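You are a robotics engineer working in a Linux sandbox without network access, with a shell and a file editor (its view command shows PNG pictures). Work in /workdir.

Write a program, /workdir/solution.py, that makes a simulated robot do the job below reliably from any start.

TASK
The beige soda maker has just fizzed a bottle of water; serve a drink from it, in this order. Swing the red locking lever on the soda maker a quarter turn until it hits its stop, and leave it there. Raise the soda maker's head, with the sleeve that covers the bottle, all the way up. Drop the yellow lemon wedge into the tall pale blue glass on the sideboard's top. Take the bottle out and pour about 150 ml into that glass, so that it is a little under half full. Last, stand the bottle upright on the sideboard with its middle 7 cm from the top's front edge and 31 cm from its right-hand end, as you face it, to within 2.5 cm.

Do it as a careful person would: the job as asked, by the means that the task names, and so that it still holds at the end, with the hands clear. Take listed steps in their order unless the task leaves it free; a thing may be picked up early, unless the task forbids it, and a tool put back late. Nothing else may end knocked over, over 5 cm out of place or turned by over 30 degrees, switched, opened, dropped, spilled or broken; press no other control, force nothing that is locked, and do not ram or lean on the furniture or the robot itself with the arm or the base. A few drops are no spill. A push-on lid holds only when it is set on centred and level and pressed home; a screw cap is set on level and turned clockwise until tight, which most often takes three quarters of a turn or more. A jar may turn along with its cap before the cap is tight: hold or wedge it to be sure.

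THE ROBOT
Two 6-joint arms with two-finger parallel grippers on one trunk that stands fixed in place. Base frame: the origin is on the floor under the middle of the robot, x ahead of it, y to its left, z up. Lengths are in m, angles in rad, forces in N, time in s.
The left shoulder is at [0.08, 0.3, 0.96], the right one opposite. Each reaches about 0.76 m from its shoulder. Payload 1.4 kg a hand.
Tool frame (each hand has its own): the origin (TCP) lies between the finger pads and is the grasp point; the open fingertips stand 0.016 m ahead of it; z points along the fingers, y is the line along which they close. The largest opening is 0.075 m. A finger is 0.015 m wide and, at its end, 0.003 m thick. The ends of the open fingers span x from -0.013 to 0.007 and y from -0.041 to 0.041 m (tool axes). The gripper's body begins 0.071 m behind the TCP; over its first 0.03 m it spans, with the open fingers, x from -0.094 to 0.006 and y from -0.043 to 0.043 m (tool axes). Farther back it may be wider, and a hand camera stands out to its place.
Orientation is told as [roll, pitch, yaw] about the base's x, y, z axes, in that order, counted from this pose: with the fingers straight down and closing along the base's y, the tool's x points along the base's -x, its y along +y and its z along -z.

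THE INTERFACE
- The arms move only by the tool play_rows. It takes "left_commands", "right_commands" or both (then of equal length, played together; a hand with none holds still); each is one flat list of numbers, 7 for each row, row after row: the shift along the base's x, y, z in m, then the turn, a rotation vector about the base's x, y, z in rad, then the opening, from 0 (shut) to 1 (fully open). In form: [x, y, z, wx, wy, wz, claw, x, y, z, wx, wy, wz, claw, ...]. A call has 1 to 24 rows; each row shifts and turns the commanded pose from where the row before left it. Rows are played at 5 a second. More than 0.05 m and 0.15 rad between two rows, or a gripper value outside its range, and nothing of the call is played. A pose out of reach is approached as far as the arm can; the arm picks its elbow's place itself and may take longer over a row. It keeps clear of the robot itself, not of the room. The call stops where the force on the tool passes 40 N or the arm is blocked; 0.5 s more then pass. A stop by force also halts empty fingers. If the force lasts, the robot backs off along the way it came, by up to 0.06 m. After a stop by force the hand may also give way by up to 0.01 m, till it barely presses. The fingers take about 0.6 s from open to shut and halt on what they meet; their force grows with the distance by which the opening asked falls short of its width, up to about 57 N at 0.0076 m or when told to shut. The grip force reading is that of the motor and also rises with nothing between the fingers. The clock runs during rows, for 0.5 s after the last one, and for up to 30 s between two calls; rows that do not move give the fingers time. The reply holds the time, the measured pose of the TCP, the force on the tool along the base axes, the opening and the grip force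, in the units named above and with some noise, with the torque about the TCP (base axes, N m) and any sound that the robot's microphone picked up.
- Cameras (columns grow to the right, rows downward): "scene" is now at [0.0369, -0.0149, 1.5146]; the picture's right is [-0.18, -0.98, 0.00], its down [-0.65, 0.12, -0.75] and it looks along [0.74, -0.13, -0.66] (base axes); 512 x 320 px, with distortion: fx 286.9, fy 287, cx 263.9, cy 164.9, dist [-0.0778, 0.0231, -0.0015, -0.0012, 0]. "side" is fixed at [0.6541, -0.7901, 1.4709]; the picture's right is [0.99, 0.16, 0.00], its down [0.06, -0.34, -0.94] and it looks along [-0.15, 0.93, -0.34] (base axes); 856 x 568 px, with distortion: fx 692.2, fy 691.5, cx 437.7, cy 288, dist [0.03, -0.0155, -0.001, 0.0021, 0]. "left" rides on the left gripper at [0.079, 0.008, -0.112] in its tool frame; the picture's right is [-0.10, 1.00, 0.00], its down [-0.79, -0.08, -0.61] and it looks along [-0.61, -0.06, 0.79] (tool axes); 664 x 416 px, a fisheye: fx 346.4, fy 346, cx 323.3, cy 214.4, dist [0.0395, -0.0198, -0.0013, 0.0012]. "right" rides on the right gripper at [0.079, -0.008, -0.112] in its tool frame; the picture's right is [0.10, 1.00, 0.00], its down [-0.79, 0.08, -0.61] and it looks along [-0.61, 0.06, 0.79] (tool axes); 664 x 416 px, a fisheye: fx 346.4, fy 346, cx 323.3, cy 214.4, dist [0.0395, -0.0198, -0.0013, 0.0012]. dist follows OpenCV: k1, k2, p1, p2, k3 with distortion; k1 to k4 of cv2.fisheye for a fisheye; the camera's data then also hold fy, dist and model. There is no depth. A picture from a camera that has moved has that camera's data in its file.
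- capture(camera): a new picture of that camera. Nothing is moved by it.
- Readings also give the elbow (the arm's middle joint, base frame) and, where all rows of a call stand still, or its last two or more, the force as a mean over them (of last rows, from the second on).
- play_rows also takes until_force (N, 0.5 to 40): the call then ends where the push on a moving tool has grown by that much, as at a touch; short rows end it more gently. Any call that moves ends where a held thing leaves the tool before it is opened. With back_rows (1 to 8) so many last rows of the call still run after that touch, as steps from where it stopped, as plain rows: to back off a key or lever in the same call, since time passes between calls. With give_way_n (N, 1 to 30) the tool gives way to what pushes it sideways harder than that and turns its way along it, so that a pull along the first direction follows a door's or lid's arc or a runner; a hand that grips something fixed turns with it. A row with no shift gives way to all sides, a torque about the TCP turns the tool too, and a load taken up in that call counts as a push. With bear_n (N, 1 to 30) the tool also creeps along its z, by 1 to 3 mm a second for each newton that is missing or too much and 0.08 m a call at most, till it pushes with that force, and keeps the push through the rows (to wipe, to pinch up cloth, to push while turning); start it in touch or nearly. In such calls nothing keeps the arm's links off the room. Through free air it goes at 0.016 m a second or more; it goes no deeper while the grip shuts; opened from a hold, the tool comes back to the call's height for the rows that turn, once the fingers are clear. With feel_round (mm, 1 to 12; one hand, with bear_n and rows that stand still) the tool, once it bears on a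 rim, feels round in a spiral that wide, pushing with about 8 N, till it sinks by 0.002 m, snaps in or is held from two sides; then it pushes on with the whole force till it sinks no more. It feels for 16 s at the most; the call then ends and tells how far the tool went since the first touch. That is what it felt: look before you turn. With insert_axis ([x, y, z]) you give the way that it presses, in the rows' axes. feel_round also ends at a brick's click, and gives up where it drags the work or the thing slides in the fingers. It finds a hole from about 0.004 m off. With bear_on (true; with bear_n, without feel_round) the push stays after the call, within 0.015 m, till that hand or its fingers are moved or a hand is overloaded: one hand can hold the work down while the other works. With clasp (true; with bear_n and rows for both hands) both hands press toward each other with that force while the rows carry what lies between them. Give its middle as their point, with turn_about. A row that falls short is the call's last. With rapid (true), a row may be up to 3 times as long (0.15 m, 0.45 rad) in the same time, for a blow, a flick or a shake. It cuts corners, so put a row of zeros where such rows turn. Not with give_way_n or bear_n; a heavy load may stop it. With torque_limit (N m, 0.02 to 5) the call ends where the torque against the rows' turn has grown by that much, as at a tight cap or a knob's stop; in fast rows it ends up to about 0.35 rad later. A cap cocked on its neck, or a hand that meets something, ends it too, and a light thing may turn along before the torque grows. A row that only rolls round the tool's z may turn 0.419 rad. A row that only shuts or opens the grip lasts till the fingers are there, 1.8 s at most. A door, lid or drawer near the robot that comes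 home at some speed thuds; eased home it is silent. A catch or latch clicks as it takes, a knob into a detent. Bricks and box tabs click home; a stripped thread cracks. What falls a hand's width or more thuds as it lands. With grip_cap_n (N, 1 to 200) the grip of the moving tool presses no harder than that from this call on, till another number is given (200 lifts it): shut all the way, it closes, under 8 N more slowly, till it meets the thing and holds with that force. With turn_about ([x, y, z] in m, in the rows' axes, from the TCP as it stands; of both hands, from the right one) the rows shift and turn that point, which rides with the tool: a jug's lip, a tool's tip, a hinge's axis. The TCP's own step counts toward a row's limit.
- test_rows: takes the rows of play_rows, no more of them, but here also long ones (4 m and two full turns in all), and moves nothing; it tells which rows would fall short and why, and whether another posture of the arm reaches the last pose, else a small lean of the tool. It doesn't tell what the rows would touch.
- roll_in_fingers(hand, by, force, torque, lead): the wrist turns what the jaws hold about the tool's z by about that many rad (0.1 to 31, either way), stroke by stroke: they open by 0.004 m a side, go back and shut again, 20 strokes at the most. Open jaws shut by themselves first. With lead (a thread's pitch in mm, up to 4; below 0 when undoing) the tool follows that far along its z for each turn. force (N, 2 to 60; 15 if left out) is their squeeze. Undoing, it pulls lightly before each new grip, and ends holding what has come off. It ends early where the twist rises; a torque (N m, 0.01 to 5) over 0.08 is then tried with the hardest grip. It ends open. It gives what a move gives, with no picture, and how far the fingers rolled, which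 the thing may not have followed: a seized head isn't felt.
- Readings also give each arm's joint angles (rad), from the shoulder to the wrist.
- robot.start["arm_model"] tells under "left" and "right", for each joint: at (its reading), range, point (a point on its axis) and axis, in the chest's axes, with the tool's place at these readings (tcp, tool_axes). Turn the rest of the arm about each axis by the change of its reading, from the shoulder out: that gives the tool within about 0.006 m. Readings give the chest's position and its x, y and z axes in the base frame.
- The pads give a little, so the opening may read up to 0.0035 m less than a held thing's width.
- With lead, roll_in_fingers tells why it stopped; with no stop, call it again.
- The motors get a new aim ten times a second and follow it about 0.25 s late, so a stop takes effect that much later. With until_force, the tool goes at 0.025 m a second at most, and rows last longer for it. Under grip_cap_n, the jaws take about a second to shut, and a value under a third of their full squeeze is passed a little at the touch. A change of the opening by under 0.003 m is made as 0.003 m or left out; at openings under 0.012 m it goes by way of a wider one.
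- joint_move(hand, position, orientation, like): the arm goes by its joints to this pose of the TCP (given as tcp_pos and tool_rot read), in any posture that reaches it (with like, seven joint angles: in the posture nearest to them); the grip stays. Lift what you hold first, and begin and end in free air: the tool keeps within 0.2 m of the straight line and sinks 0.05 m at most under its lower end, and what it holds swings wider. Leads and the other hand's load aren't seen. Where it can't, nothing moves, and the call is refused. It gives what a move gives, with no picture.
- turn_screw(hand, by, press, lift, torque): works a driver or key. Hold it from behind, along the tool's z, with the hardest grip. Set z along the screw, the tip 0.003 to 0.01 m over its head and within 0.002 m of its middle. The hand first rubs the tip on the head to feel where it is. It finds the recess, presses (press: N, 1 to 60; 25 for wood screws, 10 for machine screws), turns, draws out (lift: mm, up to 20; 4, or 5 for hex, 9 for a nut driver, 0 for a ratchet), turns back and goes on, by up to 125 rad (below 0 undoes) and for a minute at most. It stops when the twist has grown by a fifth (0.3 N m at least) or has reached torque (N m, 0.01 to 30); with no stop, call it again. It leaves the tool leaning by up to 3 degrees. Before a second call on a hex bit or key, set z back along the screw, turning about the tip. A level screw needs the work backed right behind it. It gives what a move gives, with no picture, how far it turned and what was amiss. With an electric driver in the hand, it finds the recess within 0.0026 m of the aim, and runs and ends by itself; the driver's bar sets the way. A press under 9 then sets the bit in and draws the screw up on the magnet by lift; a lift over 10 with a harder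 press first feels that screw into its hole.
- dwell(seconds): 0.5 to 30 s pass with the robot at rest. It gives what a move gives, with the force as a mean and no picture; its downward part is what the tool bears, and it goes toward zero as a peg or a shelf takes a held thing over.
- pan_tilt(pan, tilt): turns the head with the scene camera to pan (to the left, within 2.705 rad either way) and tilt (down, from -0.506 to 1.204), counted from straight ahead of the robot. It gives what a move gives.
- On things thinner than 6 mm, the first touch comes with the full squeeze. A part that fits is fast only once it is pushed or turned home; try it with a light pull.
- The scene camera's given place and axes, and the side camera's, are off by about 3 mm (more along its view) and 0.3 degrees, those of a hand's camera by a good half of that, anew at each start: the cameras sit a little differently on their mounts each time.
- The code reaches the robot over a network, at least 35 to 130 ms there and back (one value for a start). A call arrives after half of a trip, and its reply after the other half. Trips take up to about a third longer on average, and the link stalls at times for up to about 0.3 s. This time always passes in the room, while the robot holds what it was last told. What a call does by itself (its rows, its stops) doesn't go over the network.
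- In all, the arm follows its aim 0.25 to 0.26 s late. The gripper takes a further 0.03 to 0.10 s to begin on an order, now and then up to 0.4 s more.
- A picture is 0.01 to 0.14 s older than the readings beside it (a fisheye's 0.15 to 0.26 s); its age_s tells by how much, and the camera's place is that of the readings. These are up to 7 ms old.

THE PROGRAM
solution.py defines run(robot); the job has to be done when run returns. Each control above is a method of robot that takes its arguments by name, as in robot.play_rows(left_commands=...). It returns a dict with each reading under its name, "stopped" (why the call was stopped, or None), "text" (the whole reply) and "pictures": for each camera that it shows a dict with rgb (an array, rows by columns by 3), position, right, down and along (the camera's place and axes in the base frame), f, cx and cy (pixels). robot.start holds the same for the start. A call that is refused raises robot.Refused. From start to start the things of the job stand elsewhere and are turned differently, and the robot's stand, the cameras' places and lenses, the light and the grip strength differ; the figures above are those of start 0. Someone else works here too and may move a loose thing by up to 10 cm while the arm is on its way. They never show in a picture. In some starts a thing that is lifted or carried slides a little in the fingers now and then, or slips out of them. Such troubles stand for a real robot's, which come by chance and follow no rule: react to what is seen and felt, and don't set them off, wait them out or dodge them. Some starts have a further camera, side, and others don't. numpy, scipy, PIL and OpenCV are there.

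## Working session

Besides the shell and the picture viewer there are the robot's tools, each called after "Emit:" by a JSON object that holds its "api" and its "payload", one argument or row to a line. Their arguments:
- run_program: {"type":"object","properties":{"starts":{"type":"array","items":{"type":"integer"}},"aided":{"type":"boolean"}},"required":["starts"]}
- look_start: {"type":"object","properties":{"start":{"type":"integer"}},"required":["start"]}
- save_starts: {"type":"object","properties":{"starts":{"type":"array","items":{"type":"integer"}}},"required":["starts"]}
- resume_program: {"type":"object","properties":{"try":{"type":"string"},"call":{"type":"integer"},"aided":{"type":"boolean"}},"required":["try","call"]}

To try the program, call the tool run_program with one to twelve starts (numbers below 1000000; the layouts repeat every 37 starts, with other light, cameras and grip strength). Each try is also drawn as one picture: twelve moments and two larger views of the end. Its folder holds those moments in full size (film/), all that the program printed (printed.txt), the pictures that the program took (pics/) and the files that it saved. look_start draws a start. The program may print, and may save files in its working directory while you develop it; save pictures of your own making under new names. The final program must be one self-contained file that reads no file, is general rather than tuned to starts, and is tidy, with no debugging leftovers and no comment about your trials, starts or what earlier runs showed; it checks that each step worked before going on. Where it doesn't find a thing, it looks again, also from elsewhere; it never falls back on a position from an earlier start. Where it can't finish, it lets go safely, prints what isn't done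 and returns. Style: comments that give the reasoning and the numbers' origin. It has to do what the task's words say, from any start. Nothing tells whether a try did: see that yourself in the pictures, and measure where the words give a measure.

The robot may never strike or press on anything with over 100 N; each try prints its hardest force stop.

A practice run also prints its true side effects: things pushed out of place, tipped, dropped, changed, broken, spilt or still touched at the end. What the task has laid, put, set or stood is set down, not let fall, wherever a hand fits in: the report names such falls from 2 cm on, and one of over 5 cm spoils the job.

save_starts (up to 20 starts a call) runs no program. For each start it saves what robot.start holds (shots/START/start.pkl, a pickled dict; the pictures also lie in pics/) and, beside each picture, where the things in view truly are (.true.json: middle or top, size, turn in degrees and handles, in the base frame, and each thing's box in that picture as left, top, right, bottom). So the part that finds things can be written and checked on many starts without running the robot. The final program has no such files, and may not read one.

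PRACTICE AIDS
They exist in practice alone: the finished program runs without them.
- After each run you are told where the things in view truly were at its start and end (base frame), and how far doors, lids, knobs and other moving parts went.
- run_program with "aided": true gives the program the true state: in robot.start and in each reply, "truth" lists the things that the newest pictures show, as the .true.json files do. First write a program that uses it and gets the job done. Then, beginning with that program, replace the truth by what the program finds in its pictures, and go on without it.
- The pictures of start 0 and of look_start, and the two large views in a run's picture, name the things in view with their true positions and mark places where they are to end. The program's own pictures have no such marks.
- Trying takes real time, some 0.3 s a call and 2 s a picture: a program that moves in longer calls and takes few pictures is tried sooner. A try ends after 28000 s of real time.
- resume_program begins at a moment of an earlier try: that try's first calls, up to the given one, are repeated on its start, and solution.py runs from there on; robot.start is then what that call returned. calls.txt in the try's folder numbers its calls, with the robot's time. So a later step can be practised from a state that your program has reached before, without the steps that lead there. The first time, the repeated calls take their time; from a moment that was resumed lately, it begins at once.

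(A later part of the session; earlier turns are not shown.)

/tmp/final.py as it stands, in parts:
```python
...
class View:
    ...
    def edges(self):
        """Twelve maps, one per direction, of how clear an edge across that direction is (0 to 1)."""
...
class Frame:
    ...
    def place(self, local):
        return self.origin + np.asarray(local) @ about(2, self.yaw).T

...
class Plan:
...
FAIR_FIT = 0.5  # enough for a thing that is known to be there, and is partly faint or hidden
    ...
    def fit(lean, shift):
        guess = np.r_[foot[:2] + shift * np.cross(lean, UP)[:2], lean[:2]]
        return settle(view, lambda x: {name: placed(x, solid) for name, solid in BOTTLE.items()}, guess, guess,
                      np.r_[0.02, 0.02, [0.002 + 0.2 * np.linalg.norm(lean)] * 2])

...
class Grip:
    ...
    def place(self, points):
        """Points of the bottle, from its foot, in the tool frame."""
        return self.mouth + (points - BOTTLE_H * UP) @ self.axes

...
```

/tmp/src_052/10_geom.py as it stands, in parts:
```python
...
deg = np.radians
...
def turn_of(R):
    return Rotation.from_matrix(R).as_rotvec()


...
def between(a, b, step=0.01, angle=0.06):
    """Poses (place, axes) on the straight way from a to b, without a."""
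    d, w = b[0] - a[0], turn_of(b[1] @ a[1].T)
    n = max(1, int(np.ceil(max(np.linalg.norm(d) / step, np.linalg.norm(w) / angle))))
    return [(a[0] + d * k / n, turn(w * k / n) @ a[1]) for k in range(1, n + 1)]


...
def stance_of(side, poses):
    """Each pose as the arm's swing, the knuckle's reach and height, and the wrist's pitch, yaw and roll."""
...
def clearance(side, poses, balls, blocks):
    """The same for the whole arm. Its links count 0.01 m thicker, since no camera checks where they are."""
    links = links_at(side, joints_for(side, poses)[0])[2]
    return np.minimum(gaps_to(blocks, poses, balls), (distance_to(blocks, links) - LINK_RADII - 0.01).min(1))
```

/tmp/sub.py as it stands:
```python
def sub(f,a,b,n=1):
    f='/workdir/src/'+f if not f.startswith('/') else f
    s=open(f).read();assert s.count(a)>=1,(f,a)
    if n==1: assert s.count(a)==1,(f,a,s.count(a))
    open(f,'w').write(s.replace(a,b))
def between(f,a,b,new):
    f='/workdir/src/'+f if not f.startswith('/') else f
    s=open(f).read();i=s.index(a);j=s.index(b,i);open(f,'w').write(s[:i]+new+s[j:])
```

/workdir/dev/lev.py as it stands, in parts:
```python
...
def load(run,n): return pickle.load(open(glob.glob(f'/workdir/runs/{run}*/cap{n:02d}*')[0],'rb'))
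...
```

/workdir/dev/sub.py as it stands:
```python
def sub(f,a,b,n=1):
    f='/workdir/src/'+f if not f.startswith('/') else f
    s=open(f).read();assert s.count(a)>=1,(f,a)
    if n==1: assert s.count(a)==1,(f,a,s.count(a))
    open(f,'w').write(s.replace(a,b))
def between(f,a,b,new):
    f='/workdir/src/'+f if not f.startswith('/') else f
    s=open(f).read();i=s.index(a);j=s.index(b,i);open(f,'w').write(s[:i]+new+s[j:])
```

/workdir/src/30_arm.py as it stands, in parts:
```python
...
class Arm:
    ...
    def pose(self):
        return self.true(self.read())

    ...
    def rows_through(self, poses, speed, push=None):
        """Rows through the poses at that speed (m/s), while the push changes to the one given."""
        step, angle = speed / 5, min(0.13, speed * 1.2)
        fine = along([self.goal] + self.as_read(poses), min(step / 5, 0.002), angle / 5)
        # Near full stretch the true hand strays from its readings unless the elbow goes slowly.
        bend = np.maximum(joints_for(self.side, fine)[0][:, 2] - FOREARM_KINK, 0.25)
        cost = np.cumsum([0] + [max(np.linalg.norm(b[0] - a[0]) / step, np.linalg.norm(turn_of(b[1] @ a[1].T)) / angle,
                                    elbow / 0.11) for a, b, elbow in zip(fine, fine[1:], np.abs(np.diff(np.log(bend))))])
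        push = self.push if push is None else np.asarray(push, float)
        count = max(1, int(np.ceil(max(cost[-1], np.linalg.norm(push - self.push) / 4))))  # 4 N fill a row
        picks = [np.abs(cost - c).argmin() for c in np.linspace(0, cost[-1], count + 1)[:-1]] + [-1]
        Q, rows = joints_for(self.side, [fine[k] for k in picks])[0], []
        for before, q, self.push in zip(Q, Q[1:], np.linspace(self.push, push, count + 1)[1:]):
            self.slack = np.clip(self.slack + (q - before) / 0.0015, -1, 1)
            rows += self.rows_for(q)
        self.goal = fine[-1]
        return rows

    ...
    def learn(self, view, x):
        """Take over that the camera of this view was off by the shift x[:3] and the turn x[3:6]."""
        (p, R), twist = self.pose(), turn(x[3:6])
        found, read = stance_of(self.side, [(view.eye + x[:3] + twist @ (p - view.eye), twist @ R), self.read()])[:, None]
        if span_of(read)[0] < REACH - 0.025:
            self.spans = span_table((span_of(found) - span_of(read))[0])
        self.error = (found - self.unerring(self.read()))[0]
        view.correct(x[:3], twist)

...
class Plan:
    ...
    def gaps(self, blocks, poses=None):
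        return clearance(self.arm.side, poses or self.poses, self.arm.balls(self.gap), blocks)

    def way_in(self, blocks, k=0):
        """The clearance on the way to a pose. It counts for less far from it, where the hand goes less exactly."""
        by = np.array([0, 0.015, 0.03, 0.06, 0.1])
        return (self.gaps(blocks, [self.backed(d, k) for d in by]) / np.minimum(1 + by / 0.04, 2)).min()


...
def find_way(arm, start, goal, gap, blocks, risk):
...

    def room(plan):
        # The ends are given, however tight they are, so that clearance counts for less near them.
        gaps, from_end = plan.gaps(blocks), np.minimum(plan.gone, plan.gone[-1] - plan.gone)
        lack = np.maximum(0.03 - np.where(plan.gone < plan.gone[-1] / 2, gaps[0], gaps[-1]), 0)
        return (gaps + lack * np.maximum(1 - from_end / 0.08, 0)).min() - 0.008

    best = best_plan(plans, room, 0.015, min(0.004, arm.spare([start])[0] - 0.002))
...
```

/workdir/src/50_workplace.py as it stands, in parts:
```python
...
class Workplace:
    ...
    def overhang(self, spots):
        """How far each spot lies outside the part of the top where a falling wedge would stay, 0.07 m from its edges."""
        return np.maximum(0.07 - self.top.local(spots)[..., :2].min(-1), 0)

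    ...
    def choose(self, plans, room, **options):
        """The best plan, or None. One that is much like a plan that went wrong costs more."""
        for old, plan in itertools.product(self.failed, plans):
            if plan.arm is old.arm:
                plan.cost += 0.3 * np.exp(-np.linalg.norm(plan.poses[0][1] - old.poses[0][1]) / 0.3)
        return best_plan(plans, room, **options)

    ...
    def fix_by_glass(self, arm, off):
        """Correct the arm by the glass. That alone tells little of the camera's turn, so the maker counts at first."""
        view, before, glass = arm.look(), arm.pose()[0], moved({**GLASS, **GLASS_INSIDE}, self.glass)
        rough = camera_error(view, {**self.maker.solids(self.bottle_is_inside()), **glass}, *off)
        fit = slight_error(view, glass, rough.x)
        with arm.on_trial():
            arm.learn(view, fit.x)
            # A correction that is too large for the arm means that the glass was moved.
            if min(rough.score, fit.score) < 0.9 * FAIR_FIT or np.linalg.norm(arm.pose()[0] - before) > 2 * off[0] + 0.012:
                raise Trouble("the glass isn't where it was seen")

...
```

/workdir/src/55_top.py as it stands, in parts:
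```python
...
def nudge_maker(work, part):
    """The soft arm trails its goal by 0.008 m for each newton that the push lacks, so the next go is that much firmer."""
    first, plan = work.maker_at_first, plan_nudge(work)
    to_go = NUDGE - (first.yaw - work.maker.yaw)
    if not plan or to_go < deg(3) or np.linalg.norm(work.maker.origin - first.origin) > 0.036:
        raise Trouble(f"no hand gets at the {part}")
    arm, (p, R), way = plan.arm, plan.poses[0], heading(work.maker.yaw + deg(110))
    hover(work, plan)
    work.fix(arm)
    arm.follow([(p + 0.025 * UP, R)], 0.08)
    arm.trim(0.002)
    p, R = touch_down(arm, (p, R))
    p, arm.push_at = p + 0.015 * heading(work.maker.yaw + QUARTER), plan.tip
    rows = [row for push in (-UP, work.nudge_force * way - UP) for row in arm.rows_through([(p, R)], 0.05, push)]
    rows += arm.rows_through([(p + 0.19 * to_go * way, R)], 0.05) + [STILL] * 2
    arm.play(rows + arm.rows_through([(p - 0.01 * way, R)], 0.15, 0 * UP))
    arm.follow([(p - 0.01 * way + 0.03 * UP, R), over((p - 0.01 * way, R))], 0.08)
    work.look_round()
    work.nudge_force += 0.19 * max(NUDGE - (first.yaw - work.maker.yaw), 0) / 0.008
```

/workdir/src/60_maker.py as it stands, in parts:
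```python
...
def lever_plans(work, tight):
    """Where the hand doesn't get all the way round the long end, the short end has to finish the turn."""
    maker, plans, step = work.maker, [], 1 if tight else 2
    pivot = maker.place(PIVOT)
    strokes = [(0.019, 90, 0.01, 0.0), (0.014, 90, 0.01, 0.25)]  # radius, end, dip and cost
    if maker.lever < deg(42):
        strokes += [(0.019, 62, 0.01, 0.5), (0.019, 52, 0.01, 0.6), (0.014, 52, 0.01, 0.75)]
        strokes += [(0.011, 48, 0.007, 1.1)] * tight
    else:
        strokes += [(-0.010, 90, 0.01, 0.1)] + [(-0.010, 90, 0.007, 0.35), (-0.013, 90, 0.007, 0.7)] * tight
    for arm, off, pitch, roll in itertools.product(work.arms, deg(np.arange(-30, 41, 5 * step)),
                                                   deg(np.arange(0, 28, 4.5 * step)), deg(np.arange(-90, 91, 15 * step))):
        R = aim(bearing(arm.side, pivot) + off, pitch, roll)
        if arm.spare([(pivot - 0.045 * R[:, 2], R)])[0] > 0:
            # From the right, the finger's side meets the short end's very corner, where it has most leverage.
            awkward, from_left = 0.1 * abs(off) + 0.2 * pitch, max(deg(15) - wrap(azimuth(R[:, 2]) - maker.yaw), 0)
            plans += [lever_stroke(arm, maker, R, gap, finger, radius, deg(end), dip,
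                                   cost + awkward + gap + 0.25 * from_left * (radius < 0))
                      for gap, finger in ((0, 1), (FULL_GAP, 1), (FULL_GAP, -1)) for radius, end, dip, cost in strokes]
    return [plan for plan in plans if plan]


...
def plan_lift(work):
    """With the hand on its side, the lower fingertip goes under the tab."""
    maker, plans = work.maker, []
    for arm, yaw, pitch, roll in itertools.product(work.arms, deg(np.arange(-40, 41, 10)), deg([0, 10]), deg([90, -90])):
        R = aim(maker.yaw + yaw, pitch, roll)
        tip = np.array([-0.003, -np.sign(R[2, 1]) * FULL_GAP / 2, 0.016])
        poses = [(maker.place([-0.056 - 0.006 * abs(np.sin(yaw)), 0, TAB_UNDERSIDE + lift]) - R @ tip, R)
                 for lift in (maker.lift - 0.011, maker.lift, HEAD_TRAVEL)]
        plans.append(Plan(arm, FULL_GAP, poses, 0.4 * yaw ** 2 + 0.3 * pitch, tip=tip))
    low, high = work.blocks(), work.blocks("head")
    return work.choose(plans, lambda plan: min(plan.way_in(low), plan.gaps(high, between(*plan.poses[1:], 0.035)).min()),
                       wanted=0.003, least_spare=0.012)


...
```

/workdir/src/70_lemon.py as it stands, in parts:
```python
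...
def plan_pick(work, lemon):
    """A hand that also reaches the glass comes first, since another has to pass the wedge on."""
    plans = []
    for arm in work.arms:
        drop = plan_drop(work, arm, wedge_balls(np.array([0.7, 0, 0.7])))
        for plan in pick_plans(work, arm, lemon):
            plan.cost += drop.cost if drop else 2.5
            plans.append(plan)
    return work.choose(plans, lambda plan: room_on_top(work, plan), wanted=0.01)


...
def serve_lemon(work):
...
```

```bash
cd /workdir && python3 - <<'E'
import pickle,glob,re
for i in range(37):
    tr,log=pickle.load(open(f'/tmp/track{i}.pkl','rb'))
    print(i,' ; '.join(' '.join(l.split()[:3]+l.split()[5:7]) for l in log if re.search('plan_(pick|drop|pull)',l)).replace('plan_',''),end=' || ')
print()
for f in sorted(glob.glob('runs/0[45]*/log.txt')):
    if int(f[5:8])<44: continue
    plan=None
    for l in open(f):
        if 'plan_pick' in l and 'NONE' not in l: plan=re.sub(r'\s+',' ',l.split('plan_pick')[1]).strip(); gap=''
        m=re.search(r'set_gap 0.000 -> ([\d.]+)',l)
        if plan and m: gap=m[1]
        m=re.search(r'(END|TROUBLE) serve_lemon(.*?)\|',l)
        if m and plan:
            c=float(plan.split()[1][1:])
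            if c>0.75 or m[1]=='TROUBLE' and 'where it was' not in m[2]: print(f[5:-8],re.sub(r'p \[.*?\]','',plan),gap,m[2][:50])
            plan=None
E
```

```text
0 pick r c0.68 spare 31 ; drop r c0.42 spare 67 || 1 pick l c0.24 spare 26 ; drop l c0.31 spare 105 || 2 pick l c0.10 spare 100 ; drop l c0.31 spare 74 || 3 pick l c0.11 spare 99 ; drop l c0.32 spare 60 || 4 pick l c0.20 spare 99 ; drop l c0.36 spare 49 || 5 pick l c0.42 spare 59 ; drop l c0.33 spare 44 || 6 pick l c0.76 spare 68 ; drop l c0.68 spare 14 || 7 pick l c0.26 spare 90 ; drop l c0.37 spare 57 || 8 pick l c1.21 spare 16 ; drop l c0.51 spare 26 || 9 pick l c0.62 spare 52 ; drop l c0.30 spare 59 || 10 pick l c0.81 spare 16 ; drop l c0.39 spare 52 || 11 pick l c0.49 spare 86 ; drop l c0.56 spare 20 || 12 pick l c1.11 spare 22 ; drop l c0.48 spare 33 || 13 pick l c0.30 spare 48 ; drop l c0.31 spare 86 || 14 pick r c0.21 spare 68 ; drop r c0.33 spare 58 || 15 pick r c0.43 spare 29 ; drop r c0.36 spare 49 || 16 pick l c0.73 spare 88 ; drop l c0.70 spare 14 || 17 pick r c1.19 spare 14 ; drop r c0.36 spare 58 || 18 pick l c0.12 spare 93 ; drop l c0.31 spare 67 || 19 pick l c0.52 spare 33 ; drop l c0.31 spare 65 || 20 pick r c0.26 spare 36 ; drop r c0.31 spare 116 || 21 pick l c0.87 spare 19 ; drop l c0.32 spare 109 || 22 pick l c0.17 spare 104 ; drop l c0.32 spare 77 || 23 pick r c0.65 spare 36 ; drop r c0.35 spare 98 || 24 pick l c0.48 spare 35 ; drop l c0.27 spare 133 || 25 pick l c0.50 spare 17 ; drop l c0.31 spare 64 || 26 pick l c2.84 spare 66 ; drop NONE ; pick r c0.28 spare 46 ; drop r c0.39 spare 52 || 27 pick l c0.38 spare 42 ; drop l c0.28 spare 72 || 28 pick l c2.07 spare 115 ; drop l c0.38 spare 53 || 29 pick l c0.25 spare 78 ; drop l c0.36 spare 55 || 30 pick l c0.46 spare 66 ; drop l c0.35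 spare 50 || 31 pick l c0.14 spare 86 ; drop l c0.31 spare 102 || 32 pick r c0.21 spare 43 ; drop r c0.32 spare 128 || 33 pick l c0.97 spare 14 ; drop l c0.32 spare 103 || 34 pick l c0.74 spare 23 ; drop l c0.32 spare 127 || 35 pick l c0.50 spare 36 ; drop l c0.32 spare 126 || 36 pick l c0.40 spare 65 ; drop l c0.31 spare 112 || 
044_start12 l c0.83 room 26 spare 30  az -59 pitch -30 wyaw -49 roll 56 gap 0.054 width=0.014 0.0147  
044_start17 r c1.02 room 12 spare 40  az 4 pitch -30 wyaw -40 roll 44 gap 0.054 width=0.014 0.0133  
044_start21 l c0.99 room 12 spare 15  az -23 pitch -42 wyaw -8 roll 22 gap 0.054 width=0.014 0.0143  
044_start27 l c0.32 room 48 spare 37  az -1 pitch -85 wyaw 0 roll -95 gap 0.054 width=0.014   the left hand has no clear way 
044_start27 l c0.34 room 48 spare 31  az -21 pitch -85 wyaw -0 roll 80 gap 0.054 width=0.014   the left hand has no clear way 
044_start28 l c1.49 room 13 spare 99  az -7 pitch -30 wyaw 10 roll -21 gap 0.075 width=0.044 0.0000  the fingers missed the lemon wedge 
044_start28 l c1.66 room 7 spare 66  az -27 pitch -55 wyaw -7 roll -5 gap 0.075 width=0.044 0.0399  the left hand was stopped: stopped in row 6 (left
044_start28 r c1.78 room 4 spare 29  az 11 pitch -30 wyaw -30 roll 35 gap 0.075 width=0.044   the lemon wedge isn't where it was seen 
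044_start28 l c0.90 room 17 spare 37  az -52 pitch -70 wyaw -13 roll 68 gap 0.054 width=0.014 0.0135  
044_start34 l c0.98 room 12 spare 16  az -22 pitch -42 wyaw -8 roll 22 gap 0.054 width=0.014 0.0133  
044_start8 l c1.12 room 12 spare 15  az -33 pitch -42 wyaw -17 roll 31 gap 0.054 width=0.014   the lemon wedge isn't where it was seen 
045_start8 l c0.95 room 12 spare 25  az -33 pitch -42 wyaw -17 roll 31 gap 0.050 0.0133  the glass isn't where it was seen 
047_start8 l c0.87 room 33 spare 19  az -30 pitch -55 wyaw -12 roll 33 gap 0.059 0.0133  the glass isn't where it was seen 
048_start19 l c1.32 room 18 spare 39  az -24 pitch -55 wyaw -12 roll 47 gap 0.065 0.0133  the glass isn't where it was seen 
049_start19 l c1.18 room 18 spare 39  az -24 pitch -55 wyaw -12 roll 47 gap 0.063 0.0156  the left hand was stopped: stopped in row 4 (left
049_start19 l c0.84 room 23 spare 45  az -13 pitch -55 wyaw -5 roll 37 gap 0.055 0.0136  
050_start394 l c0.53 room 39 spare 37  az -61 pitch -70 wyaw -15 roll 94 gap 0.050 0.0157  the left hand was stopped: stopped in row 4 (left
052_start413 r c0.43 room 20 spare 38  az 63 pitch -30 wyaw 11 roll -6 gap 0.052 0.0136  the right hand was stopped: stopped in row 7 (rig
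052_start418 r c1.95 room 21 spare 14  az 80 pitch -42 wyaw 24 roll -54 gap 0.067 0.0658  the fingers missed the lemon wedge 
052_start418 r c2.44 room 21 spare 8  az 80 pitch -42 wyaw 24 roll -54 gap 0.067 0.0629  the fingers missed the lemon wedge 
052_start418 l c2.58 room 39 spare 82  az -42 pitch -55 wyaw -19 roll 30 gap 0.051 0.0134  
052_start429 l c0.16 room 30 spare 111  az 6 pitch -42 wyaw 9 roll -8 gap 0.051 0.0122  the left hand was stopped: stopped in row 6 (left
052_start429 l c1.11 room 7 spare 94  az -5 pitch -55 wyaw -5 roll 37 gap 0.053 0.0136  
052_start455 r c1.90 room 21 spare 10  az 80 pitch -42 wyaw 24 roll -54 gap 0.065 0.0152  
```

```bash
cd /workdir/dev && python3 - <<'E'
from sub import *
sub('70_lemon.py','drop.cost if drop else 2.5','drop.cost if drop else 1.5')
E
cd .. && ./build.sh && awk 'length>120{print FILENAME":"FNR": "length}' src/*.py; python3 -m pyflakes solution.py 2>&1 | head; python3 -m pycodestyle --max-line-length=120 solution.py 2>&1 | head -30; grep -n -B3 "^# -----" solution.py | grep -v "^--" | awk -F'[-:]' '{print $0}' | cut -c1-80 | head -80
```

```text
built
src/30_arm.py:119: 121
src/30_arm.py:224: 122
src/50_workplace.py:96: 121
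src/50_workplace.py:256: 123
src/55_top.py:78: 122
src/60_maker.py:45: 122
src/60_maker.py:161: 121
src/60_maker.py:168: 121
python3.13: No module named pyflakes
python3.13: No module named pycodestyle
19-    """Trouble that another go would only make worse."""
20-
21-
22:# ---------------------------------------------------------------- small geom
82-    return poses[:1] + [p for a, b in zip(poses, poses[1:]) for p in between(
83-
84-
85:# ---------------------------------------------------------------- the arms' 
203-    return np.array(balls + [[0.086, 0.008 * SIDE[side], -0.12, 0.021]])
204-
205-
206:# ---------------------------------------------------------------- what is i
237-    return np.minimum(gaps_to(blocks, poses, balls), (distance_to(blocks, li
238-
239-
240:# ---------------------------------------------------------------- pictures
346-        return [np.argwhere(labels == k)[:, ::-1] for k in order]
347-
348-
349:# ---------------------------------------------------------------- fitting s
511-    """Fit how far the camera is off, where that is known to some 0.003 m an
512-    return seek(view, lambda x: as_seen(solids, view.eye, x), guess[None], n
513-
514:# ---------------------------------------------------------------- the thing
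627-            post(foot, NECK_R, z, z + BOTTLE_H)]
628-
629-
630:# ---------------------------------------------------------------- one arm
867-            raise
868-
869-
870:# ---------------------------------------------------------------- choosing 
948-    return kept[1:] + poses[-1:]
949-
950-
951:# ---------------------------------------------------------------- finding t
1162-    return glass_holds(heights[7:-7][score.argmax()]) if score.max() > 0.02
1163-
1164-
1165:# ---------------------------------------------------------------- the work
1461-        arm.trim(0.0012)
1462-
1463-
1464:# ---------------------------------------------------------------- fingerti
1515-    raise Trouble("the fingers don't meet the top")
1516-
1517-
1518:# ---------------------------------------------------------------- a maker 
1556-    work.nudge_force += 0.19 * max(NUDGE - (first.yaw - work.maker.yaw), 0)
1557-
1558-
1559:# ---------------------------------------------------------------- the leve
1651-    return angle > QUARTER - deg(3) - min(2 * doubt, deg(10))
1652-
1653-
1654:# ---------------------------------------------------------------- the head
1748-    work.look_round()
1749-
1750-
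1751:# ---------------------------------------------------------------- the lemo
1971-    work.lemon_served = True
1972-
1973-
1974:# ---------------------------------------------------------------- the bott
2261-    stand_bottle(work, plan)
2262-
2263-
2264:# ---------------------------------------------------------------- the job
```

```bash
cd /workdir/dev && head -c 400 ../src/10_geom.py; head -3 ../src/25_things.py | cat -A | cut -c1-80; python3 - <<'E'
from sub import *
A='30_arm.py'
sub(A,'''        cost = np.cumsum([0] + [max(np.linalg.norm(b[0] - a[0]) / step, np.linalg.norm(turn_of(b[1] @ a[1].T)) / angle,
                                    elbow / 0.11) for a, b, elbow in zip(fine, fine[1:], np.abs(np.diff(np.log(bend))))])
''','''        shares = [max(np.linalg.norm(b[0] - a[0]) / step, np.linalg.norm(turn_of(b[1] @ a[1].T)) / angle, elbow / 0.11)
                  for a, b, elbow in zip(fine, fine[1:], np.abs(np.diff(np.log(bend))))]
        cost = np.cumsum([0] + shares)
''')
sub(A,'''        found, read = stance_of(self.side, [(view.eye + x[:3] + twist @ (p - view.eye), twist @ R), self.read()])[:, None]
''','''        true = view.eye + x[:3] + twist @ (p - view.eye), twist @ R
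        found, read = stance_of(self.side, [true, self.read()])[:, None]
''')
W='50_workplace.py'
sub(W,'''"""How far each spot lies outside the part of the top where a falling wedge would stay, 0.07 m from its edges."""''','''"""How far each spot lies outside where a falling wedge would stay on the top: 0.07 m within its edges."""''')
sub(W,'''            if min(rough.score, fit.score) < 0.9 * FAIR_FIT or np.linalg.norm(arm.pose()[0] - before) > 2 * off[0] + 0.012:
''','''            too_large = np.linalg.norm(arm.pose()[0] - before) > 2 * off[0] + 0.012
            if too_large or min(rough.score, fit.score) < 0.9 * FAIR_FIT:
''')
sub('55_top.py','''"""The soft arm trails its goal by 0.008 m for each newton that the push lacks, so the next go is that much firmer."""''','''"""The soft arm trails by 0.008 m for each newton that the push lacks, so the next go is that much firmer."""''')
M='60_maker.py'
sub(M,'''    for arm, off, pitch, roll in itertools.product(work.arms, deg(np.arange(-30, 41, 5 * step)),
                                                   deg(np.arange(0, 28, 4.5 * step)), deg(np.arange(-90, 91, 15 * step))):
''','''    postures = np.arange(-30, 41, 5 * step), np.arange(0, 28, 4.5 * step), np.arange(-90, 91, 15 * step)
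    for arm, off, pitch, roll in itertools.product(work.arms, *map(deg, postures)):
''')
sub(M,'''    for arm, yaw, pitch, roll in itertools.product(work.arms, deg(np.arange(-40, 41, 10)), deg([0, 10]), deg([90, -90])):
''','''    for arm, yaw, pitch, roll in itertools.product(work.arms, deg(range(-40, 41, 10)), deg([0, 10]), deg([90, -90])):
''')
sub(M,'''    return work.choose(plans, lambda plan: min(plan.way_in(low), plan.gaps(high, between(*plan.poses[1:], 0.035)).min()),
                       wanted=0.003, least_spare=0.012)
''','''
    def room(plan):
        return min(plan.way_in(low), plan.gaps(high, between(*plan.poses[1:], 0.035)).min())

    return work.choose(plans, room, wanted=0.003, least_spare=0.012)
''')
s=open('../src/25_things.py').read(); open('../src/25_things.py','w').write('\n'+s)
E
cd ..; bash dev/all.sh 2>&1 | grep -E "serve.*serve|Not|Err|Trace|\{|^[0-9]+ t" | awk '{n++} /serve.*serve|Not|Err|Trace|\{/{print} END{print n}'
```

```text
import collections
import contextlib
import functools
import itertools
import re

import cv2
import numpy as np
from scipy.ndimage import gaussian_filter, maximum_filter
from scipy.spatial import ConvexHull
from scipy.spatial.transform import Rotation


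class Trouble(Exception):
    """A step that can't be done or didn't work."""


class Hopeless(Trouble):
    """Trouble that another go would only# ---------------------------------------------------------------- the things$
# Their sizes were measured in calibrated pictures. Where they stand is always s
$
26 t 235 cpu 10 swing:27 swing:45 squee:66 lift_:89 serve:122 serve:152 pour_:210 put_b:235 
37
```

```bash
cd /workdir && python3 - <<'E'
s=open('src/10_geom.py').read()
doc='''"""Serve a drink from the soda maker: lever, head, lemon wedge, 150 ml into the glass, bottle to its place.

The head's camera finds the things by fitting their outlines to the picture's edges. The arms are soft and lie
centimetres from where they read, so each hand is put right by its own camera just before it touches anything.
Each move is chosen among many postures, by reach and clearance. Each step is checked, and tried anew if it failed.
Lengths are in m, angles in rad and forces in N, unless told otherwise."""
'''
open('src/10_geom.py','w').write(doc+s)
E
./build.sh dev/harness.py
```

```text
built
```

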